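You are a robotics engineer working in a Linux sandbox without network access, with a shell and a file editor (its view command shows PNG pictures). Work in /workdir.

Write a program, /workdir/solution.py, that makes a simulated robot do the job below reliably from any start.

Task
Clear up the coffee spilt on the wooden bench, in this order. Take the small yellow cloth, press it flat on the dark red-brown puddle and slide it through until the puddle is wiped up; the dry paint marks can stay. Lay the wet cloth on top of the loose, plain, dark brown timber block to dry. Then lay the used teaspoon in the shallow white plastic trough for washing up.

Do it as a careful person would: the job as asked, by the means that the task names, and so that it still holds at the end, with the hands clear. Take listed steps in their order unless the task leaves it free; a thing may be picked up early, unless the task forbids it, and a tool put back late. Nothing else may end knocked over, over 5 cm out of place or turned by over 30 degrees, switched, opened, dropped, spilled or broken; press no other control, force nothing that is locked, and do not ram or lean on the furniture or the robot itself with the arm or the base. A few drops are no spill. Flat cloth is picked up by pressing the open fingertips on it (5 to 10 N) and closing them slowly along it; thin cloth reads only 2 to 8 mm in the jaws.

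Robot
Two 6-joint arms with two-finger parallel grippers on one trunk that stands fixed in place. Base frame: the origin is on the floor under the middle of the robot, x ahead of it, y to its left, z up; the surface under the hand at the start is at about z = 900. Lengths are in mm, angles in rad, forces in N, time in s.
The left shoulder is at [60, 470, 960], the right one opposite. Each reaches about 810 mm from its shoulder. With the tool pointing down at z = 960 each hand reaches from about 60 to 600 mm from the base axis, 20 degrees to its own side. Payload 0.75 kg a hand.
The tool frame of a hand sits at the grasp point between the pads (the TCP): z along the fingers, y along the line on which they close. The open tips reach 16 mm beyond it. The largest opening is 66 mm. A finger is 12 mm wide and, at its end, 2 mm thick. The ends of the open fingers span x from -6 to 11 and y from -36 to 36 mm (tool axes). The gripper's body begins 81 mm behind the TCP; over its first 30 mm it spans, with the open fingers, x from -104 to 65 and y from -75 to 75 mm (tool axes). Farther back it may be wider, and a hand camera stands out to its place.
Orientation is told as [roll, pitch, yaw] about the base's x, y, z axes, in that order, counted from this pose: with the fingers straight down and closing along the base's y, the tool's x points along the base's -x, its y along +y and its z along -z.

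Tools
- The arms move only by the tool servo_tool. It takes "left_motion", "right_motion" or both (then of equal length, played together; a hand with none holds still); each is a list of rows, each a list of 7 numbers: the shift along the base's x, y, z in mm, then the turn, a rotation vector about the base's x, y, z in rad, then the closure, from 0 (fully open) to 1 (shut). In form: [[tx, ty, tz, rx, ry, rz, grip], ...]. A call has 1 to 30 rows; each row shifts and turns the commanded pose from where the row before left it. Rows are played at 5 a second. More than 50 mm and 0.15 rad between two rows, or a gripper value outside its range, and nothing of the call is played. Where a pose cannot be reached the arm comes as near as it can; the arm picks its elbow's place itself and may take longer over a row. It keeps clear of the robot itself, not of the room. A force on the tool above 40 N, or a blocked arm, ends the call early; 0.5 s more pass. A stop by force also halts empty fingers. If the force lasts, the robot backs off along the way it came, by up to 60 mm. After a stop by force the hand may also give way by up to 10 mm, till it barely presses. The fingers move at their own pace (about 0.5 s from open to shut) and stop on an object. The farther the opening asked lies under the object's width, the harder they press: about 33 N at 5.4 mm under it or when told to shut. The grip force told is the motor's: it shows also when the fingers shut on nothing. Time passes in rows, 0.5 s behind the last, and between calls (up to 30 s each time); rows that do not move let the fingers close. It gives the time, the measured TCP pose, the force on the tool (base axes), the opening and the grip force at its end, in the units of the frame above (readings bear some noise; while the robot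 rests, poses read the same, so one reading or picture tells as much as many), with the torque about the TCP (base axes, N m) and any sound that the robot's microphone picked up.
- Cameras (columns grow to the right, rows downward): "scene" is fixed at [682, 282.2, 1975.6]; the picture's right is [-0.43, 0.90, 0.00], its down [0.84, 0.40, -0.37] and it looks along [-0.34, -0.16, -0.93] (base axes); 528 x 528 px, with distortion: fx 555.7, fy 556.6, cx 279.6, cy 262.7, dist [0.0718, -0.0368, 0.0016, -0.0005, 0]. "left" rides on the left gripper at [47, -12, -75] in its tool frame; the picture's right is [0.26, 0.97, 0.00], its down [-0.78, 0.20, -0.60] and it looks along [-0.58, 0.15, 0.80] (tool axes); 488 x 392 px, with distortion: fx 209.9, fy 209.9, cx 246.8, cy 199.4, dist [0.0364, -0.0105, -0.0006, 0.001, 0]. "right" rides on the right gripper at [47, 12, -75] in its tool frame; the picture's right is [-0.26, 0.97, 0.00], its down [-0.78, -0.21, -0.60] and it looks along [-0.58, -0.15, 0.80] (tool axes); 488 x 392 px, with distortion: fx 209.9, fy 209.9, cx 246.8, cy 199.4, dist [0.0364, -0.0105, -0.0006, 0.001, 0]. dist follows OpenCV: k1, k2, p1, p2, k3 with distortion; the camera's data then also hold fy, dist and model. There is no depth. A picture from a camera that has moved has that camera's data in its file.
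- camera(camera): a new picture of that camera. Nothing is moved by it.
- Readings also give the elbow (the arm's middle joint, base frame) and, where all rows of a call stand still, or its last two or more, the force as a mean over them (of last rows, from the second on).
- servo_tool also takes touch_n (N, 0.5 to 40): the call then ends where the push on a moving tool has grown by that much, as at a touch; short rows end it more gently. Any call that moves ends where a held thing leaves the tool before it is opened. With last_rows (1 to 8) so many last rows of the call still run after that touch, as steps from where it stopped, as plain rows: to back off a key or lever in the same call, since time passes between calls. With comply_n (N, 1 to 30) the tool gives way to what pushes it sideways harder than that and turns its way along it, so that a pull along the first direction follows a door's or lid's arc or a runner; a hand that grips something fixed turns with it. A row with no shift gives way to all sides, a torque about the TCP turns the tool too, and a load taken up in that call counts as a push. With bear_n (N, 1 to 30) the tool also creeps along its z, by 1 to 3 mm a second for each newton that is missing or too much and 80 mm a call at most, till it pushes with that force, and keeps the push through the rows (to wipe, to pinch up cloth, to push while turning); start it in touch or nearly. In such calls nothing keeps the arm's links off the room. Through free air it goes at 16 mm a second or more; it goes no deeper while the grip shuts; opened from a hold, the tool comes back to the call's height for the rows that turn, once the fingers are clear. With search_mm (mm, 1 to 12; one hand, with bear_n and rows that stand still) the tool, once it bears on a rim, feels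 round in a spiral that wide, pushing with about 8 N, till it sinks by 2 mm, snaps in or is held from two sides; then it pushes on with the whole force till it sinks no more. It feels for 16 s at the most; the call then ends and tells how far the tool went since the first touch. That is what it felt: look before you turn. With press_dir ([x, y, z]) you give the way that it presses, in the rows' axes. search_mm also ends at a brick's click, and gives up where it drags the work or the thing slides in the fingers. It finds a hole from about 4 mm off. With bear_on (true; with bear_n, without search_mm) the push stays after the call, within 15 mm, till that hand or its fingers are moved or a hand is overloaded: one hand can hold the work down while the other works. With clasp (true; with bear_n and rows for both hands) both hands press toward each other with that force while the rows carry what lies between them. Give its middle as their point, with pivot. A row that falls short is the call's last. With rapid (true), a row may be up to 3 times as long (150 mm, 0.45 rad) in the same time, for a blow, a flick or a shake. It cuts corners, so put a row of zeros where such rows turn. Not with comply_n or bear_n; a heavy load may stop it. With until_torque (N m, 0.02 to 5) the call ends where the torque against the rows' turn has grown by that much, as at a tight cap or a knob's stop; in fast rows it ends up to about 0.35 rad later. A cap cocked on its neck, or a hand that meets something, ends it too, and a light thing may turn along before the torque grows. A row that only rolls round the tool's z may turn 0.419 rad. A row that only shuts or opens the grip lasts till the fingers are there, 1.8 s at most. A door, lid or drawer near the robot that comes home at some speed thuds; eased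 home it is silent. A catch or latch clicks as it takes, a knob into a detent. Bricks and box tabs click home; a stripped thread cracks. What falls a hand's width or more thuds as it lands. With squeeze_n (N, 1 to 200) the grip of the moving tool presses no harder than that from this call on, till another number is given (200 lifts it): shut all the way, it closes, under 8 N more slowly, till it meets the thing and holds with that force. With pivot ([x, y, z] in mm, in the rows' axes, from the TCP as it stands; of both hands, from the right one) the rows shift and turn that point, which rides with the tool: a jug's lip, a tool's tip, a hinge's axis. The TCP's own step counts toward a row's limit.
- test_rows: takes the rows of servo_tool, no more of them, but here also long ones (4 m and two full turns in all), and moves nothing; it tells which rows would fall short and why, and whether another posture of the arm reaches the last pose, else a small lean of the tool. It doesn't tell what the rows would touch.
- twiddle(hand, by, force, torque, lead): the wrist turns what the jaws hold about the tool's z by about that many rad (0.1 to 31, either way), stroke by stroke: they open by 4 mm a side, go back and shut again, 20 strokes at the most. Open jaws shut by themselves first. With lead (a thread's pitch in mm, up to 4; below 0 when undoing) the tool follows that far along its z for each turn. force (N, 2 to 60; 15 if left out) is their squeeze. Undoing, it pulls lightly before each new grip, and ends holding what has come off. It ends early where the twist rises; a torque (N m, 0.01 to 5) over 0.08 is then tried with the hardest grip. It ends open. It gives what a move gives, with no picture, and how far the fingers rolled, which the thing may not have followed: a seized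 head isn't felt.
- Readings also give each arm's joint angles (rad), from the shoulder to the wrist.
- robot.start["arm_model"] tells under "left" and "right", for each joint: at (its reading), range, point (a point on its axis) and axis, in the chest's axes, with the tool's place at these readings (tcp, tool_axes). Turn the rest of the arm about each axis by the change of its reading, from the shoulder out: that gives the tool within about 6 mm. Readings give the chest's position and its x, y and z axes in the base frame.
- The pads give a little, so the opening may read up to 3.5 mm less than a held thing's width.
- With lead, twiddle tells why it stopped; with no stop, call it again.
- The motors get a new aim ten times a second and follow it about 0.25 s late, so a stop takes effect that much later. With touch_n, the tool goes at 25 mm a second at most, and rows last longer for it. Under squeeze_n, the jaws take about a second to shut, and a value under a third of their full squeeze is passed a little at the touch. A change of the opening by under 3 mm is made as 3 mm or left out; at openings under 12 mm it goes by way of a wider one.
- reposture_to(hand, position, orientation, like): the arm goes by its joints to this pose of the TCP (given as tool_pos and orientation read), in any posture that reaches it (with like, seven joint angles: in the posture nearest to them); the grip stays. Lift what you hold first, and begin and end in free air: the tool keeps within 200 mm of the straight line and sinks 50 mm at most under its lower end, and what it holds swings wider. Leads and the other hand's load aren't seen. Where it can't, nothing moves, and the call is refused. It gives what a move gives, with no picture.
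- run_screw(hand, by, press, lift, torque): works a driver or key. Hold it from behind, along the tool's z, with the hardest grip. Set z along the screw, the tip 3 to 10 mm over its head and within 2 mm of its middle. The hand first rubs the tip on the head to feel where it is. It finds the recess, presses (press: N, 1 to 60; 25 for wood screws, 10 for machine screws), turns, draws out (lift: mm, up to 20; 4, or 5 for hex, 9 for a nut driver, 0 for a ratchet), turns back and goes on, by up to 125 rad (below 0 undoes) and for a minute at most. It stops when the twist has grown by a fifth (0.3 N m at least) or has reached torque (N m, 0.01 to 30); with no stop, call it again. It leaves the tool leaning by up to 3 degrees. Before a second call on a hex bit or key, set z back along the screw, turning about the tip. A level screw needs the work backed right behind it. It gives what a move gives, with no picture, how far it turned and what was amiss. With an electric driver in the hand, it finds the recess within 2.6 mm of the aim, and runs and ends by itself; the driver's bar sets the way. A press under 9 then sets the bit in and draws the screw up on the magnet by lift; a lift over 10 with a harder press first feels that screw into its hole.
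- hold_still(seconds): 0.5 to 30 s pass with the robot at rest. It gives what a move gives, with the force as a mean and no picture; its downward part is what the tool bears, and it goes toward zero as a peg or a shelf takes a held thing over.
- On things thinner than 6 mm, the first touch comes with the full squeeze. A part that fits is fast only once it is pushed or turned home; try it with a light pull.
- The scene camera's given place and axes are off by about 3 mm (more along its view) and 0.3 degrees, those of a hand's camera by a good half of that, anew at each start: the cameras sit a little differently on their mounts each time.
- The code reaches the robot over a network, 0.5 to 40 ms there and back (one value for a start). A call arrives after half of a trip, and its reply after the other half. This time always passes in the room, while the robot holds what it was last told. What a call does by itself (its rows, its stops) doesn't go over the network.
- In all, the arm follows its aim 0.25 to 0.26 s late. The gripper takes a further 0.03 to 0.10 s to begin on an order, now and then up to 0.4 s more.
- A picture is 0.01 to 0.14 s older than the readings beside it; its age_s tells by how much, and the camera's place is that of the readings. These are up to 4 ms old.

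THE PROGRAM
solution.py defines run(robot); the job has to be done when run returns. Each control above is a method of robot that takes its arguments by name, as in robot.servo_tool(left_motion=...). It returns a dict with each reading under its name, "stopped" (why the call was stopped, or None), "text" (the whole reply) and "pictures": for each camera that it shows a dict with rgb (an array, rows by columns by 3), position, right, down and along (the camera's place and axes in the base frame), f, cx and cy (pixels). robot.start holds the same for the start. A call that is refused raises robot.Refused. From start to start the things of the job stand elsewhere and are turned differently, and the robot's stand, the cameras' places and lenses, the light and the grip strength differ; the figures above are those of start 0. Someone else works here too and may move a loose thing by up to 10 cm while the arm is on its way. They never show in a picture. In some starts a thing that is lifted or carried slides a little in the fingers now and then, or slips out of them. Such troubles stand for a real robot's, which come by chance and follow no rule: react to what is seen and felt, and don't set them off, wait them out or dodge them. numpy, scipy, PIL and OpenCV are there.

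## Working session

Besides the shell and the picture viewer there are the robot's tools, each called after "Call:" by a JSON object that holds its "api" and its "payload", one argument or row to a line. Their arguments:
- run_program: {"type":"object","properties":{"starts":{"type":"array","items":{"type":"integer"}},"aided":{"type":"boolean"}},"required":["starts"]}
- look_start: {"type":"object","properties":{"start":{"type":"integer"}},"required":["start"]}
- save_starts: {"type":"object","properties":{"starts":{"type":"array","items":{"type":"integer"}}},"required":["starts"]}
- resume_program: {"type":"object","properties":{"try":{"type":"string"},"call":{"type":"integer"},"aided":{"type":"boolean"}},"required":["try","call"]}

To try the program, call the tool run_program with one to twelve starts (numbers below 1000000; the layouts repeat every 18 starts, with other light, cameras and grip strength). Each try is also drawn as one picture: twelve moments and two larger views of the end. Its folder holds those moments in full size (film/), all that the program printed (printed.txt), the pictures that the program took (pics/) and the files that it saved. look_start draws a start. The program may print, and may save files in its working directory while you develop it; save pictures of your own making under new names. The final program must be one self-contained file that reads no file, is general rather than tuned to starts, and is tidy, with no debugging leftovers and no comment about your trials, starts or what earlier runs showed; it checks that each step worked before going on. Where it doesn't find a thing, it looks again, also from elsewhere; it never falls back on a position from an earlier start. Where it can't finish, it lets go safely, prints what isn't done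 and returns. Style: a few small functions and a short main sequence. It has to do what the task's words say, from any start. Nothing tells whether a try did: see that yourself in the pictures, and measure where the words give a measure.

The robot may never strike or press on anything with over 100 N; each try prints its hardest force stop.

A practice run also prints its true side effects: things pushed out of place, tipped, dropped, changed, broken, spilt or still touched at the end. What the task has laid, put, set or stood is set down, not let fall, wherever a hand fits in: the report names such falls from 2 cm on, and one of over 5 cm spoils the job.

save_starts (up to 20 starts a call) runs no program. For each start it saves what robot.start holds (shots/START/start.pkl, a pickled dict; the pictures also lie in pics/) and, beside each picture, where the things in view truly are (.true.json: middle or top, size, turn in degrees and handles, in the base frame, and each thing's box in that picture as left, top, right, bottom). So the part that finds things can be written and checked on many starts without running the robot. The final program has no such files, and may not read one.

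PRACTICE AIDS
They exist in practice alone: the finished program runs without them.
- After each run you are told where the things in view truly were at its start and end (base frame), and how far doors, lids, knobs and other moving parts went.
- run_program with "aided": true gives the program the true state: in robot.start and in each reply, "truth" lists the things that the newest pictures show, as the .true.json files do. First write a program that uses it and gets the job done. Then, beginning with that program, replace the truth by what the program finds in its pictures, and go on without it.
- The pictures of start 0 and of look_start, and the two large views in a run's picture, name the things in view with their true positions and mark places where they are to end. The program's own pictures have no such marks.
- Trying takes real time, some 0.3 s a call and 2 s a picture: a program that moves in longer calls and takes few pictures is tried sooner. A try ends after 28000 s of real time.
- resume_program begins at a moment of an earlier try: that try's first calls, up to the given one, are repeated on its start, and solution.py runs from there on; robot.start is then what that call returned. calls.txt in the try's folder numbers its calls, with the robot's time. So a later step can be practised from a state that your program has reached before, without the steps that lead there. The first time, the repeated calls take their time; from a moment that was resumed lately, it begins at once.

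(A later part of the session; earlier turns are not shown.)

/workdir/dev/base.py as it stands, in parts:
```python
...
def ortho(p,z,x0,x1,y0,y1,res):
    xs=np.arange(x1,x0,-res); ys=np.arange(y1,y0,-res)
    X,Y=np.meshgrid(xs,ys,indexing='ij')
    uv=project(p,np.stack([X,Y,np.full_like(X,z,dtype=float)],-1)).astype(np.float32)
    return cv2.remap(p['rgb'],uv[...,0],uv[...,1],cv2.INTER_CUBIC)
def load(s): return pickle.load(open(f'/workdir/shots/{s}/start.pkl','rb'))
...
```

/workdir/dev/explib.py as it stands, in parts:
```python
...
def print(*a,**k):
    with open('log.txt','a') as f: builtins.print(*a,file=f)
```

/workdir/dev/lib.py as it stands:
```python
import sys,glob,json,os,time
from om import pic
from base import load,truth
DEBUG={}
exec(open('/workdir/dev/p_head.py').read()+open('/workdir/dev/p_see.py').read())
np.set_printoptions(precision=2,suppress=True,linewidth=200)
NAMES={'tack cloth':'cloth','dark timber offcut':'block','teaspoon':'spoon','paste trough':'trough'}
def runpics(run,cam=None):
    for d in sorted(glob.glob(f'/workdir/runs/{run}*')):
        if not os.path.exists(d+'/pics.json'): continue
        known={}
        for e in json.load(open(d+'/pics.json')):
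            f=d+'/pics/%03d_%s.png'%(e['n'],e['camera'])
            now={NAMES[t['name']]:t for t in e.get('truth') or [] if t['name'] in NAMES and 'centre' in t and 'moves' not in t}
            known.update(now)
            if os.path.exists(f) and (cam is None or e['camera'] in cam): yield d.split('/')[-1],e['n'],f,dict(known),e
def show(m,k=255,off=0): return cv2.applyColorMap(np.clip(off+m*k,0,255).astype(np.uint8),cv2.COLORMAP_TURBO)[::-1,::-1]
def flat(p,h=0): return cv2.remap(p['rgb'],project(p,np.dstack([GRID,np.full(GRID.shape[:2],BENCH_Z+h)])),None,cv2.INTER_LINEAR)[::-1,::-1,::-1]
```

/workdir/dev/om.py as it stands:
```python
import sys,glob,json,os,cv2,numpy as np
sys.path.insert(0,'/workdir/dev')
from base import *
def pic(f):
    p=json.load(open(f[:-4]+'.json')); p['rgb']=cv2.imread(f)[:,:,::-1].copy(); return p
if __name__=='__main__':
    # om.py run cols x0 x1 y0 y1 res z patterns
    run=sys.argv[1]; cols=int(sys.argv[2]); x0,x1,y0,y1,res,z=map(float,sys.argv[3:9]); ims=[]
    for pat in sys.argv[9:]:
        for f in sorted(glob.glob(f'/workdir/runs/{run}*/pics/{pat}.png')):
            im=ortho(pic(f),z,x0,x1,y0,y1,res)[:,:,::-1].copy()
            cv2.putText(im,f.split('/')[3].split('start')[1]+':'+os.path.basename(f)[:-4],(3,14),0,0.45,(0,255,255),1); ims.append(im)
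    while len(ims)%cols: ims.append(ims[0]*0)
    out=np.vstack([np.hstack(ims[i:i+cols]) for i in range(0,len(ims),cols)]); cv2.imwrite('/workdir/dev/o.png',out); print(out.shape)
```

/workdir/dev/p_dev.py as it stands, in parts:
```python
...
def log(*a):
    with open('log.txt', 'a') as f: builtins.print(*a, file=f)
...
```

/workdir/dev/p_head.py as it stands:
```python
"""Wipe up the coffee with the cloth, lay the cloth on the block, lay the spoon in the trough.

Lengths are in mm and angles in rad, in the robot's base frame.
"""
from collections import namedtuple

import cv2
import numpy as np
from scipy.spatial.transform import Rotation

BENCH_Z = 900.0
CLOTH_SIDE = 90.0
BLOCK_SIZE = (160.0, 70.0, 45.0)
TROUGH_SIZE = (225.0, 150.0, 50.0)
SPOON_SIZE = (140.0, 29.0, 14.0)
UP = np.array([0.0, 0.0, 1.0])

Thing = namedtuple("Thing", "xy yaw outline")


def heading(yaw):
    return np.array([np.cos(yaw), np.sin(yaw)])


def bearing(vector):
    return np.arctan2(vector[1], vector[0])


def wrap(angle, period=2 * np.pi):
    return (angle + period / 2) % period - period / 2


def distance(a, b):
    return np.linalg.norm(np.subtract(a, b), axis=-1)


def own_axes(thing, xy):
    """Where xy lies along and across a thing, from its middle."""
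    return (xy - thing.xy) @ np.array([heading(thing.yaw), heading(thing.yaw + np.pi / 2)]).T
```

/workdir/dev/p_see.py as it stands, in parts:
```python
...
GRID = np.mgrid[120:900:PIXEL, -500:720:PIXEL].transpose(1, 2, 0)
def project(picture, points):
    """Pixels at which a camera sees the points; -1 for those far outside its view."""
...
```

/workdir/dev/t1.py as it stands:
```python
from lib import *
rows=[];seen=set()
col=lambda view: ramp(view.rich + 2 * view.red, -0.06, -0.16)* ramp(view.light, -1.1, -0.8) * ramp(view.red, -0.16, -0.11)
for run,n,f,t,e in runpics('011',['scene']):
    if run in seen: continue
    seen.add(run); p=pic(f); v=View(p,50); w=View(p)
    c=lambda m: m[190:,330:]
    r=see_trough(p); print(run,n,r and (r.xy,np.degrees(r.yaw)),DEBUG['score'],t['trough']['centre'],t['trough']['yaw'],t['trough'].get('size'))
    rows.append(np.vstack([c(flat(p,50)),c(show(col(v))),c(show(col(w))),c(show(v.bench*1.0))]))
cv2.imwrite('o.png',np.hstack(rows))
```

View /workdir/dev/o.png

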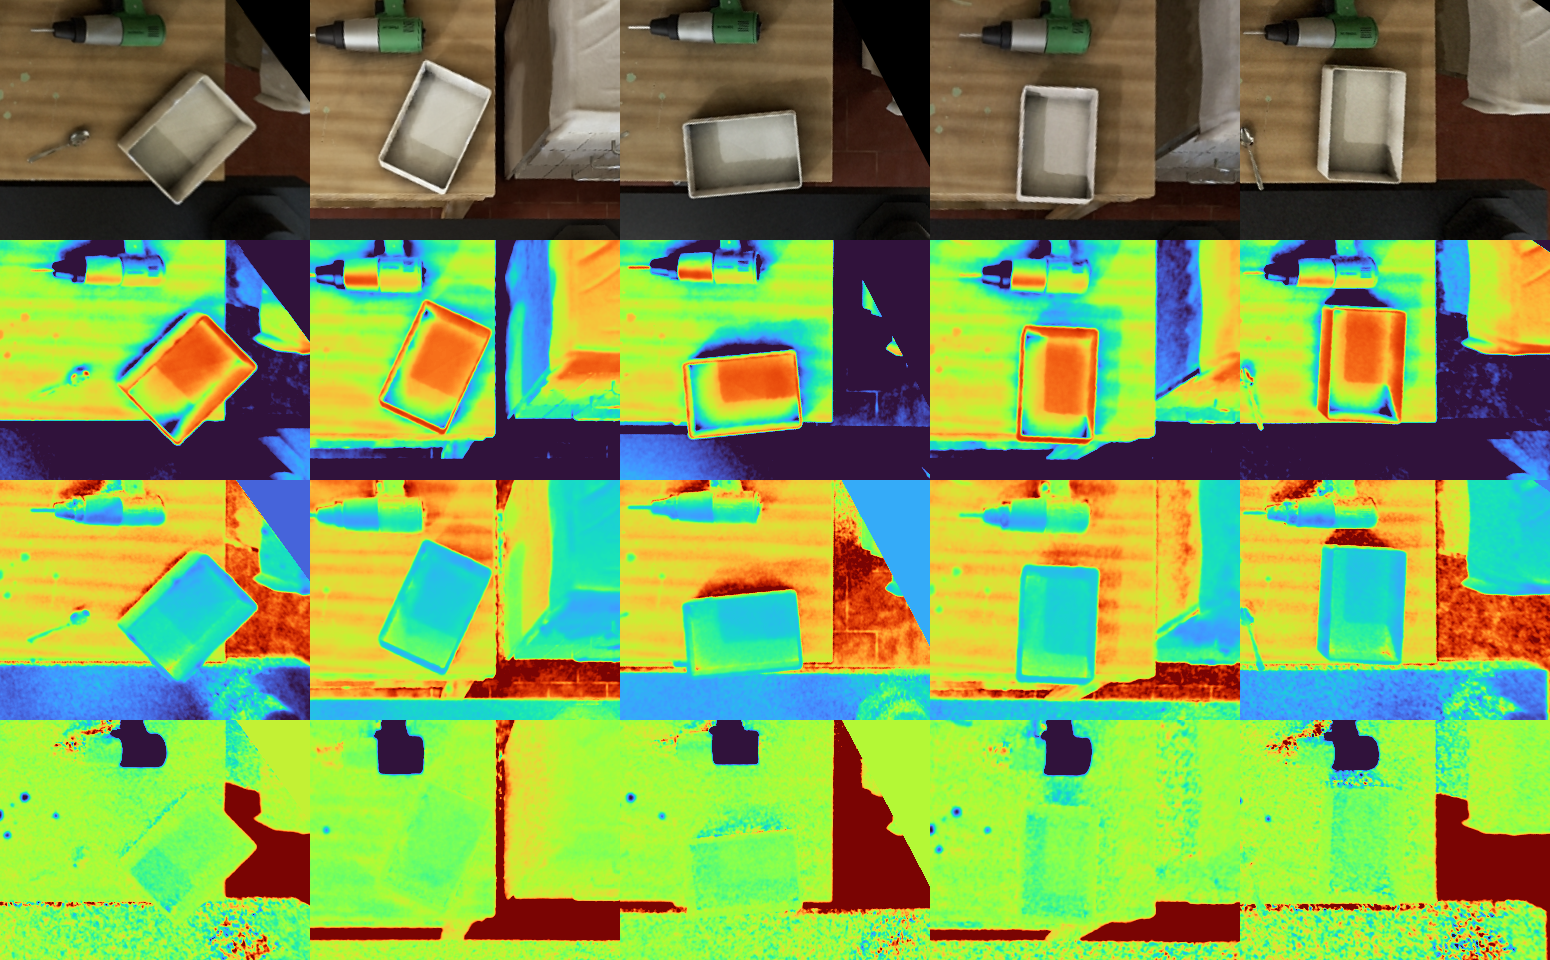

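```bash
cd /workdir/dev; python3 - <<'E'
s=open('lib.py').read()
s=s.replace("""        for e in json.load(open(d+'/pics.json')):
            f=d+'/pics/%03d_%s.png'%(e['n'],e['camera'])
""","""        files=[f for f in sorted(glob.glob(d+'/pics/*.png')) if not os.path.basename(f).startswith('000')]
        for e,f in zip(json.load(open(d+'/pics.json')),files):
            e['n']=int(os.path.basename(f)[:3])
""")
open('lib.py','w').write(s)
E
python3 t1.py; cat ../runs/011_start3/calls.txt | head -20
```

```text
1 2.9 s servo_tool
2 4.9 s servo_tool
3 4.9 s camera
4 11.3 s servo_tool
5 12.2 s servo_tool
6 13.1 s servo_tool
7 13.9 s servo_tool
8 13.9 s camera
9 15.1 s servo_tool
10 15.8 s servo_tool
11 18.3 s servo_tool
12 18.3 s camera
13 28.4 s servo_tool
14 30.7 s servo_tool
15 32.1 s servo_tool
16 32.1 s camera
17 34.0 s servo_tool
18 34.7 s servo_tool
19 36.6 s servo_tool
20 37.4 s servo_toolTraceback (most recent call last):
  File "/workdir/dev/t1.py", line 8, in <module>
    r=see_trough(p); print(run,n,r and (r.xy,np.degrees(r.yaw)),DEBUG['score'],t['trough']['centre'],t['trough']['yaw'],t['trough'].get('size'))
                                                                               ~^^^^^^^^^^
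KeyError: 'trough'
```

View /workdir/dev/o.png

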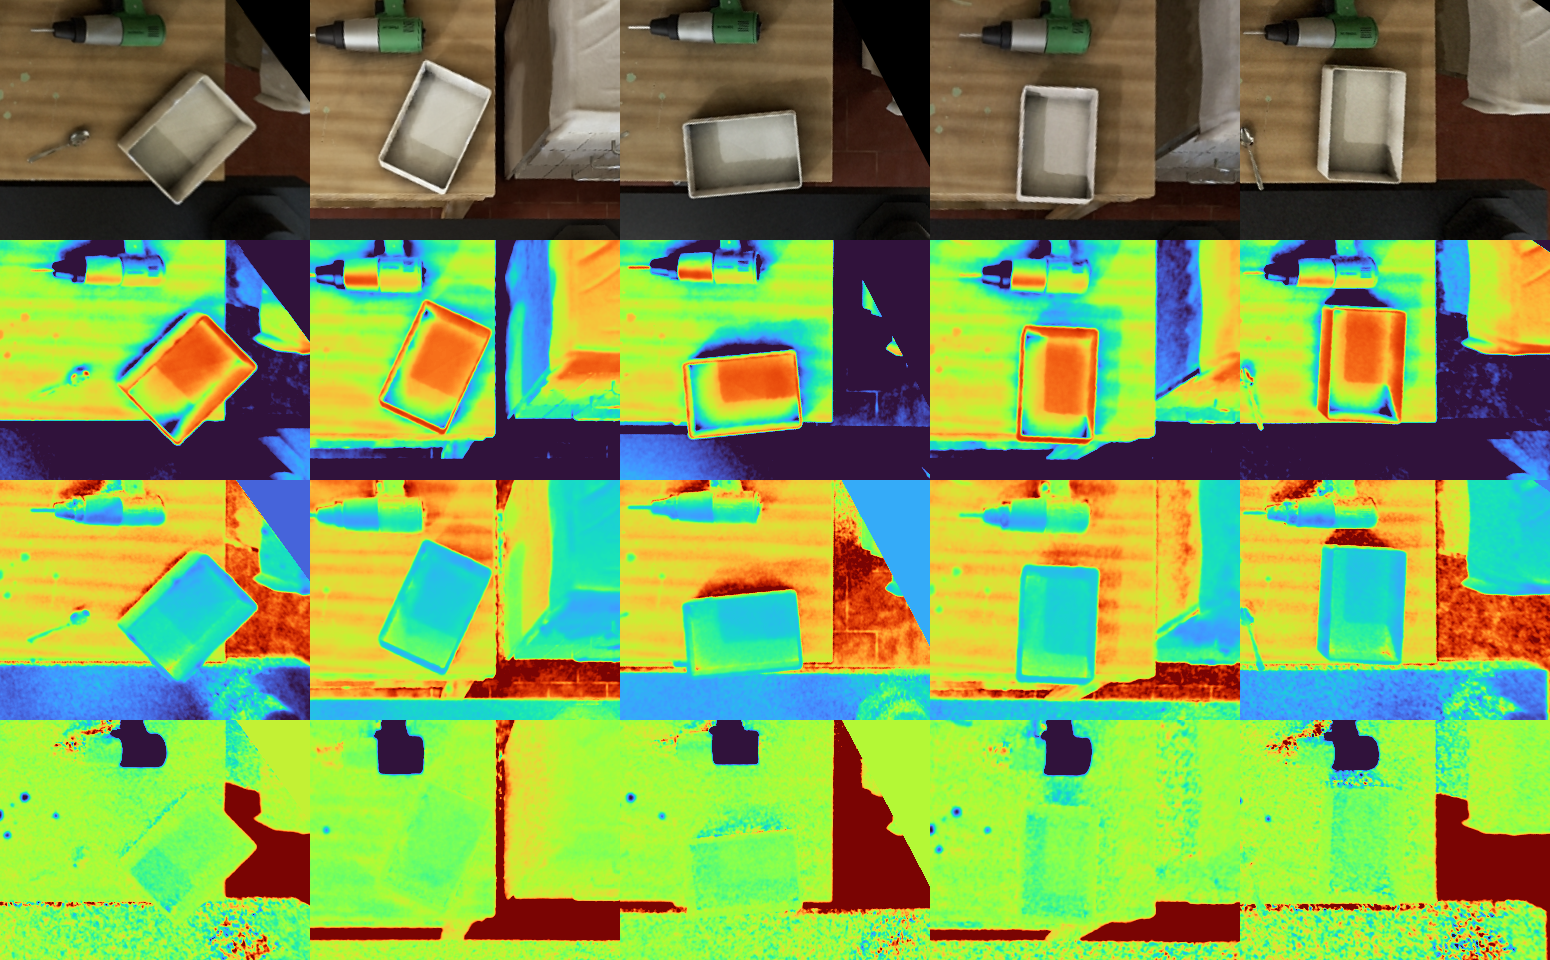

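```bash
cd /workdir/dev; python3 - <<'E'
import json
for s in (0,3):
    P=json.load(open(f'/workdir/runs/011_start{s}/pics.json'))
    for e in P[:3]: print(s,e['n'],e['camera'],[t['name'] for t in e['truth'] or []],e['last'])
print([t for t in P[1]['truth'] if 'cloth' in t['name']])
E
grep -n TRUE ../runs/011_start3/log.txt | head; grep -c . ../runs/011_start3/calls.txt
```

```text
0 3 scene ['tack cloth', 'dark timber offcut', 'teaspoon', 'paste trough', 'cordless heat gun', 'cordless heat gun trigger', 'sage paint tin', 'tool battery'] {'cloth': [[721, 122, 902], None, None, 907.0, 0.28], 'block': [[308, 440, 922], 139.0, 0, None, None], 'spoon': [[291, -9, 907], -64.0, 0, None, None], 'trough': [[324, -263, 925], -45.0, 0, None, None]}
0 7 left ['tack cloth', 'dark timber offcut', 'teaspoon', 'paste trough', 'second brass screw', 'third brass screw', 'left brass screw', 'rusty screw', 'battery release latch', 'green cordless driver chuck', 'green cordless driver trigger', 'tool battery', 'green cordless driver', 'filled door panel', 'battery charger cord', 'battery charger'] {'cloth': [[721, 122, 902], None, None, 907.0, 0.28], 'block': [[308, 440, 922], 139.0, 0, None, None], 'spoon': [[291, -9, 907], -64.0, 0, None, None], 'trough': [[324, -263, 925], -45.0, 0, None, None]}
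0 15 scene ['tack cloth', 'dark timber offcut', 'teaspoon', 'paste trough', 'cordless heat gun', 'cordless heat gun trigger'] {'cloth': [[721, 122, 902], None, None, 907.0, 0.28], 'block': [[308, 440, 922], 139.0, 0, None, None], 'spoon': [[291, -9, 907], -64.0, 0, None, None], 'trough': [[324, -263, 925], -45.0, 0, None, None]}
3 3 scene ['tack cloth', 'dark timber offcut', 'teaspoon', 'paste trough', 'cordless heat gun', 'cordless heat gun trigger', 'paint tin lid', 'sage paint tin', 'tool battery', 'work glove', 'work glove'] {'cloth': [[721, 172, 902], None, None, 907.0, 0.28], 'block': [[421, 456, 922], -57.0, 0, None, None], 'spoon': [[292, 176, 907], 115.0, 0, None, None], 'trough': [[285, -128, 925], -84.0, 0, None, None]}
3 8 left ['tack cloth', 'dark timber offcut', 'teaspoon', 'paste trough', 'second brass screw', 'left brass screw', 'third brass screw', 'battery release latch', 'green cordless driver chuck', 'green cordless driver trigger', 'tool battery', 'green cordless driver', 'filled door panel', 'battery charger cord', 'green cordless driver direction switch', 'battery charger plug'] {'cloth': [[721, 172, 902], None, None, 907.0, 0.28], 'block': [[421, 456, 922], -57.0, 0, None, None], 'spoon': [[292, 176, 907], 115.0, 0, None, None], 'trough': [[285, -128, 925], -84.0, 0, None, None]}
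3 12 left ['tack cloth', 'dark timber offcut', 'teaspoon', 'paste trough', 'second brass screw', 'left brass screw', 'third brass screw', 'battery release latch', 'green cordless driver chuck', 'tool battery', 'green cordless driver trigger', 'green cordless driver', 'filled door panel', 'battery charger cord', 'green cordless driver direction switch', 'battery charger'] {'cloth': [[721, 172, 902], None, None, 907.0, 0.28], 'block': [[421, 456, 922], -57.0, 0, None, None], 'spoon': [[292, 176, 907], 115.0, 0, None, None], 'trough': [[285, -128, 925], -84.0, 0, None, None]}
[{'name': 'tack cloth', 'centre': [721.0, 172.0, 902.0], 'corners': [[675.0, 126.0, 902.0], [764.0, 124.0, 902.0], [766.0, 214.0, 901.0], [675.0, 215.0, 906.0]], 'top_z': 907.0, 'own_corners': [[766.0, 214.0, 901.0], [762.0, 216.0, 902.0], [762.0, 213.0, 903.0], [765.0, 212.0, 904.0]], 'lies_open': 0.28}]
1:      TRUE cloth [721, 172, 902] 907.0 0.28 spread 5 low 901
2:      TRUE block [421, 456, 922] -57.0 0 
3:      TRUE spoon [292, 176, 907] 115.0 0 
4:      TRUE trough [285, -128, 925] -84.0 0 
29:      TRUE cloth [675, 218, 998] 1037.0 0.16 spread 7 low 1005
50:      TRUE cloth [337, 695, 1035] 1090.0 0.13 spread 29 low 1018
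61:      TRUE cloth [331, 695, 1026] 1088.0 0.13 spread 72 low 969
72:      TRUE cloth [332, 693, 1028] 1089.0 0.14 spread 76 low 968
74:      TRUE cloth [332, 693, 1028] 1089.0 0.13 spread 77 low 967
79:      TRUE cloth [423, 470, 1004] 1067.0 0.14 spread 95 low 941
104
```

```bash
cd /workdir/dev; python3 - <<'E'
import json
P=json.load(open(f'/workdir/runs/011_start0/pics.json'))
for t in P[0]['truth'][:4]: print(t)
E
cat lib.py | sed -n 8,20p; ls ../runs | head -3
```

```text
{'name': 'tack cloth', 'centre': [721.0, 122.0, 902.0], 'corners': [[675.0, 76.0, 902.0], [764.0, 74.0, 902.0], [766.0, 164.0, 901.0], [675.0, 165.0, 906.0]], 'top_z': 907.0, 'own_corners': [[766.0, 164.0, 901.0], [762.0, 166.0, 902.0], [762.0, 163.0, 903.0], [765.0, 162.0, 904.0]], 'lies_open': 0.28}
{'name': 'dark timber offcut', 'centre': [308.0, 440.0, 922.0], 'size': [160.0, 70.0, 45.0], 'yaw': 139.0, 'tilt': 0, 'foot_top_z': [900.0, 945.0]}
{'name': 'teaspoon', 'centre': [291.0, -9.0, 907.0], 'size': [140.0, 29.0, 14.0], 'yaw': -64.0, 'tilt': 0, 'foot_top_z': [900.0, 914.0], 'handles': [[282.0, 8.0, 907.0]]}
{'name': 'paste trough', 'top': [324.0, -263.0, 904.0], 'size': [219.0, 144.0], 'yaw': -45.0}
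def runpics(run,cam=None):
    for d in sorted(glob.glob(f'/workdir/runs/{run}*')):
        if not os.path.exists(d+'/pics.json'): continue
        known={}
        files=[f for f in sorted(glob.glob(d+'/pics/*.png')) if not os.path.basename(f).startswith('000')]
        for e,f in zip(json.load(open(d+'/pics.json')),files):
            e['n']=int(os.path.basename(f)[:3])
            now={NAMES[t['name']]:t for t in e.get('truth') or [] if t['name'] in NAMES and 'centre' in t and 'moves' not in t}
            known.update(now)
            if os.path.exists(f) and (cam is None or e['camera'] in cam): yield d.split('/')[-1],e['n'],f,dict(known),e
def show(m,k=255,off=0): return cv2.applyColorMap(np.clip(off+m*k,0,255).astype(np.uint8),cv2.COLORMAP_TURBO)[::-1,::-1]
def flat(p,h=0): return cv2.remap(p['rgb'],project(p,np.dstack([GRID,np.full(GRID.shape[:2],BENCH_Z+h)])),None,cv2.INTER_LINEAR)[::-1,::-1,::-1]
002_start0
003_start0
003_start5
```

```bash
cd /workdir/dev; python3 - <<'E'
s=open('lib.py').read()
s=s.replace("""            now={NAMES[t['name']]:t for t in e.get('truth') or [] if t['name'] in NAMES and 'centre' in t and 'moves' not in t}
""","""            now={NAMES[t['name']]:{'centre':t.get('top'),**t} for t in e.get('truth') or [] if t['name'] in NAMES and ('centre' in t or 'top' in t) and 'moves' not in t}
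""")
open('lib.py','w').write(s)
E
python3 t1.py
```

```text
011_start0 4 (array([ 316., -266.]), np.float64(136.0)) 0.65389884 [324.0, -263.0, 904.0] -45.0 [219.0, 144.0]
011_start12 3 (array([ 318., -102.]), np.float64(64.0)) 0.46753722 [351.0, -132.0, 904.0] -25.0 [219.0, 144.0]
011_start3 3 (array([ 290., -126.]), np.float64(92.0)) 0.6117844 [285.0, -128.0, 904.0] -84.0 [219.0, 144.0]
011_start4 3 (array([ 312., -130.]), np.float64(0.0)) 0.6132263 [316.0, -146.0, 904.0] 178.0 [219.0, 144.0]
011_start8 4 (array([338., -70.]), np.float64(84.0)) 0.6885403 [348.0, -79.0, 904.0] 84.0 [219.0, 144.0]
011_start9 4 None 0.4 [354.0, -137.0, 904.0] 177.0 [219.0, 144.0]
```

View /workdir/dev/o.png

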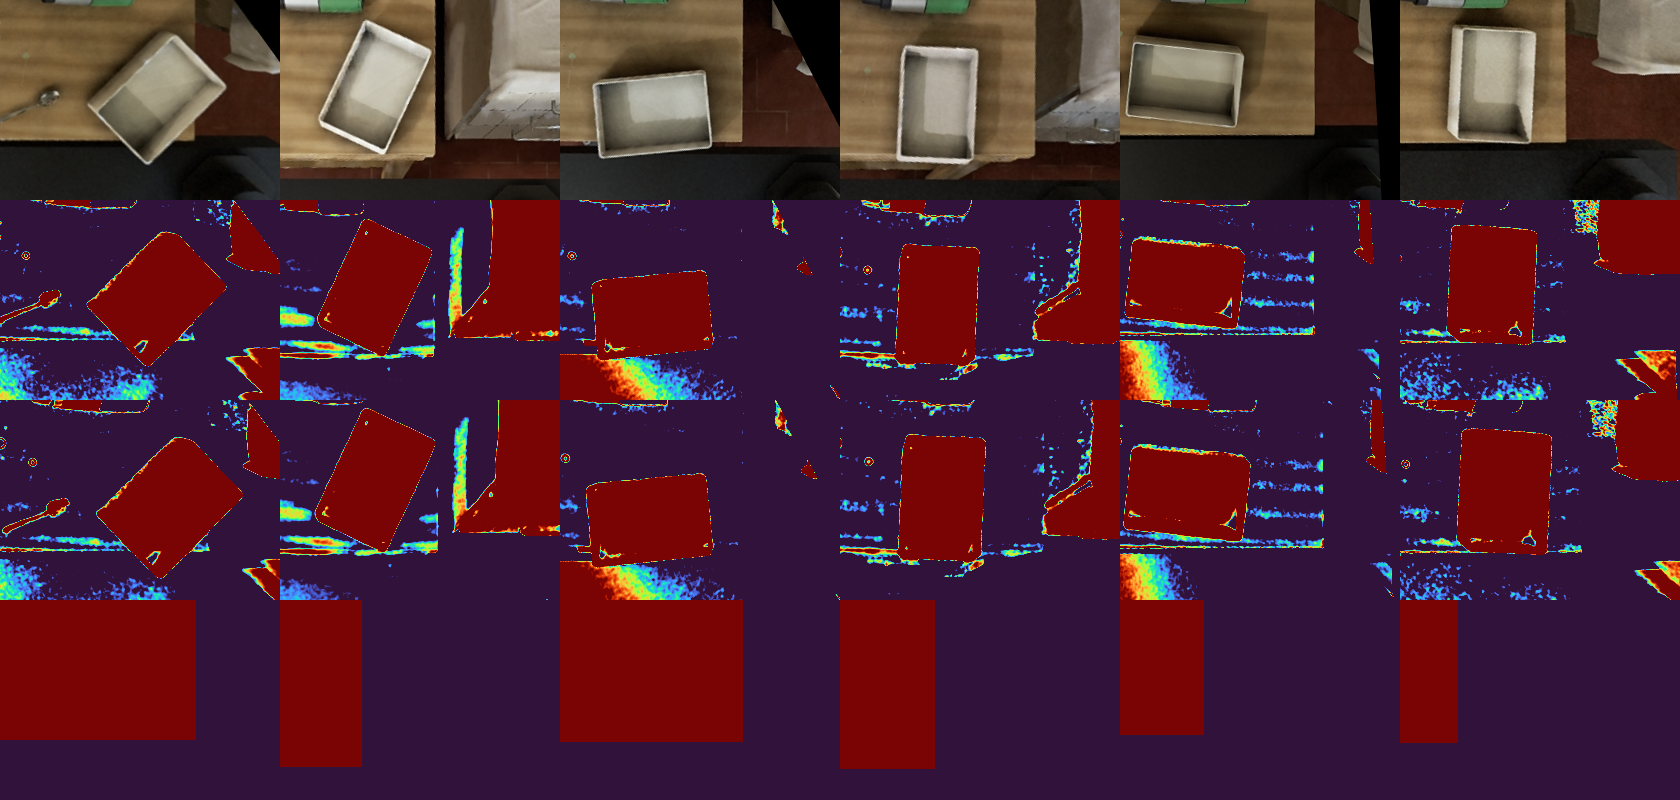

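```bash
cd /workdir/dev; cat > t2.py <<'E'
from lib import *
from base import ortho
cols={}
for run,n,f,t,e in runpics('011',['scene']): cols.setdefault(run,[]).append((n,f,t))
out=[]
for run,L in cols.items():
    y=L[0][2]['cloth']['centre'][1]+26
    L=[L[0]]+[l for l in L if 30<l[0]][:3]
    ims=[]
    for n,f,t in L:
        im=ortho(pic(f),900,290,510,y-130,y+130,1.0)[:,:,::-1].copy(); cv2.putText(im,run[9:]+':%d'%n,(3,14),0,0.45,(0,255,255),1); ims.append(im)
    out.append(np.vstack(ims))
cv2.imwrite('o.png',np.hstack(out))
E
python3 t2.py
```

```text
(no output)
```

View /workdir/dev/o.png

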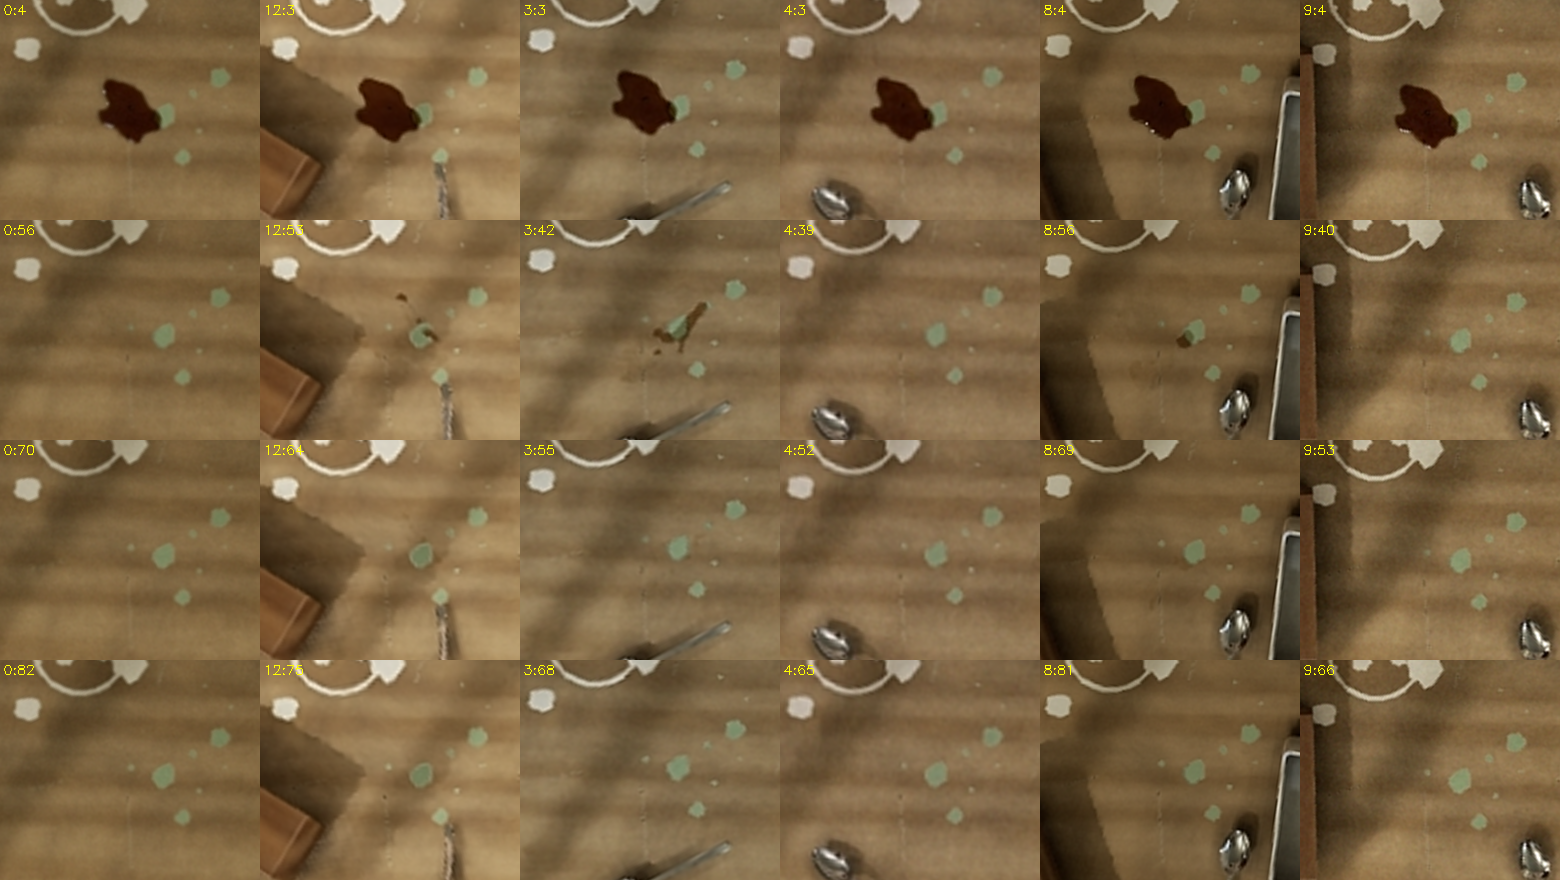

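```bash
cd /workdir/dev; cat > t3.py <<'E'
from lib import *
import sys
def sheet(fs,cols,sc):
    ims=[]
    for f in fs:
        im=cv2.imread(f); im=cv2.resize(im,(int(488*sc),int(392*sc)),interpolation=cv2.INTER_AREA); cv2.putText(im,f.split('start')[1].replace('/pics/',':')[:-4],(3,14),0,0.45,(0,255,255),1); ims.append(im)
    while len(ims)%cols: ims.append(ims[0]*0)
    cv2.imwrite('m.png',np.vstack([np.hstack(ims[i:i+cols]) for i in range(0,len(ims),cols)]))
if __name__=='__main__':
    R='/workdir/runs/011_start'
    sheet([R+x+'.png' for x in ['0/pics/086_left','3/pics/072_left','0/pics/093_left','3/pics/079_left','0/pics/101_right','0/pics/105_right','0/pics/114_right','0/pics/122_right','0/pics/129_right','0/pics/024_left','3/pics/009_left','3/pics/019_left']],4,0.8)
E
python3 t3.py
```

```text
(no output)
```

View /workdir/dev/m.png

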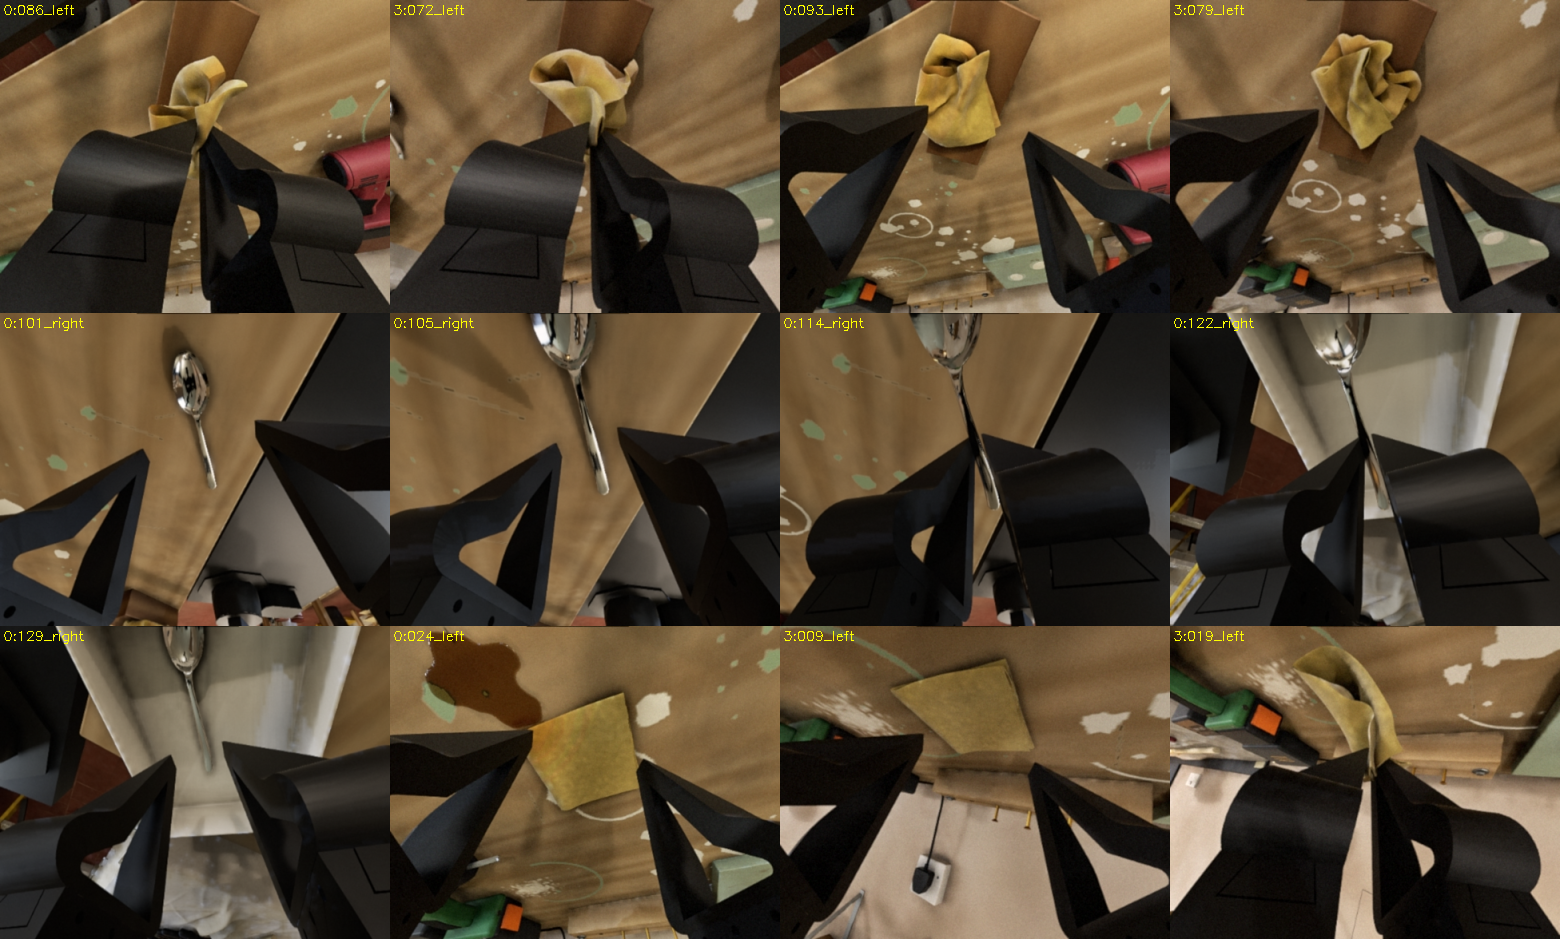

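```bash
cd /workdir/dev; cat > t4.py <<'E'
from lib import *
def wood(p):
    px=project(p,np.dstack([GRID,np.full(GRID.shape[:2],BENCH_Z)])); sm=cv2.GaussianBlur(p['rgb'].astype(np.float32),(0,0),0.6)
    fl=cv2.remap(sm,px,None,cv2.INTER_LINEAR,borderValue=(-1,-1,-1)); seen=((px>=0)&(px<=(sm.shape[1]-1,sm.shape[0]-1))).all(-1)
    r,g,b=np.log(np.maximum(fl,0)+4).transpose(2,0,1); c=np.dstack([g,0.47*(r-g)+0.88*(g-b),0.88*(r-g)-0.47*(g-b)])
    w=seen&(g>3.7)&(abs(c[...,1]-0.5)<0.25)&(abs(c[...,2])<0.12)
    return np.median(c[w],0),w.sum()*4//1000
for s in (0,3,8,9):
    for cam in ('scene','left','right'):
        fs=sorted(glob.glob(f'/workdir/runs/011_start{s}/pics/*_{cam}.png')); r0,a0=wood(pic(fs[0]))
        print(s,cam,r0,a0,' '.join('%s%s'%(os.path.basename(f)[:3],np.round((wood(pic(f))[0]-r0)*100).astype(int)) for f in fs[1:(3 if cam=='scene' else 14)]))
A=np.array([[wood(load(s)['pictures'][c])[0].tolist()+[wood(load(s)['pictures'][c])[1]] for c in ('scene','left','right')] for s in range(78)])
print(np.percentile(A,[0,5,50,95,100],axis=0).transpose(1,2,0))
E
python3 t4.py
```

```text
0 scene [ 4.51  0.52 -0.02] 424 004[2 0 0] 019[2 0 0]
0 left [ 4.66  0.5  -0.01] 264 009[-8  1  0] 024[-15   1   0] 027[-19   2   0] 032[-5  0  0] 086[-1 -1  0] 093[-6  0  0]
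0 right [4.38 0.52 0.  ] 199 101[27 -3  1] 105[29 -5  1] 109[22 -4  1] 112[23 -4  1] 114[20 -2  1] 119[24 -3  1] 122[-7  1 -1] 129[ -2 -10  -1]
3 scene [ 4.61  0.42 -0.01] 451 003[1 0 0] 042[-2  0  0]
3 left [4.68 0.46 0.03] 298 009[-27   3   0] 014[-33   2   0] 019[-5  2  0] 072[-4  0  0] 079[-14   2   0] 088[0 1 0] 091[-10   1   0] 094[-21   2   0] 098[-12  -1   0] 101[ 3 -1  0] 105[-1  0  0] 113[-9  1  0]
3 right [4.29 0.5  0.01] 51 
8 scene [ 4.48  0.52 -0.01] 353 004[1 0 0] 019[1 0 0]
8 left [ 4.68  0.55 -0.01] 254 009[-13   2   0] 024[-19   3   0] 027[-30   4  -1] 032[-5  1  0] 085[-6  0  0] 092[ 6 -1  0] 102[-10  -1   0] 106[-12   0   0] 110[-8  0  0] 113[-7 -1  0] 116[ 1 -3  0] 121[-6 -3  0] 129[-12   0   0]
8 right [ 4.55  0.53 -0.  ] 219 
9 scene [ 4.61  0.48 -0.  ] 373 004[2 0 0] 040[0 0 0]
9 left [4.68 0.52 0.03] 311 009[-24   4   0] 015[-30   4   0] 020[-13   2   0] 070[-7  1  0] 078[ 5 -1  0]
9 right [ 4.53  0.46 -0.01] 180 087[-2  0  0] 093[ 0 -1  0] 096[ 0 -2  0] 100[ 6 -3  1] 102[ 3 -1  0] 106[ 9 -1  0]
[[[  4.38   4.5    4.61   4.8    4.98]
  [  0.36   0.38   0.47   0.55   0.57]
  [ -0.04  -0.03   0.     0.03   0.05]
  [353.   370.   446.   508.3  531.  ]]

 [[  4.45   4.52   4.67   4.83   4.92]
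  [  0.3    0.38   0.46   0.55   0.56]
  [ -0.09  -0.02  -0.     0.03   0.04]
  [184.   208.85 273.5  311.   334.  ]]

 [[  4.13   4.18   4.46   4.73   4.8 ]
  [  0.38   0.39   0.49   0.54   0.56]
  [ -0.03  -0.03  -0.     0.03   0.04]
  [ 33.    35.85 175.5  211.2  222.  ]]]
```

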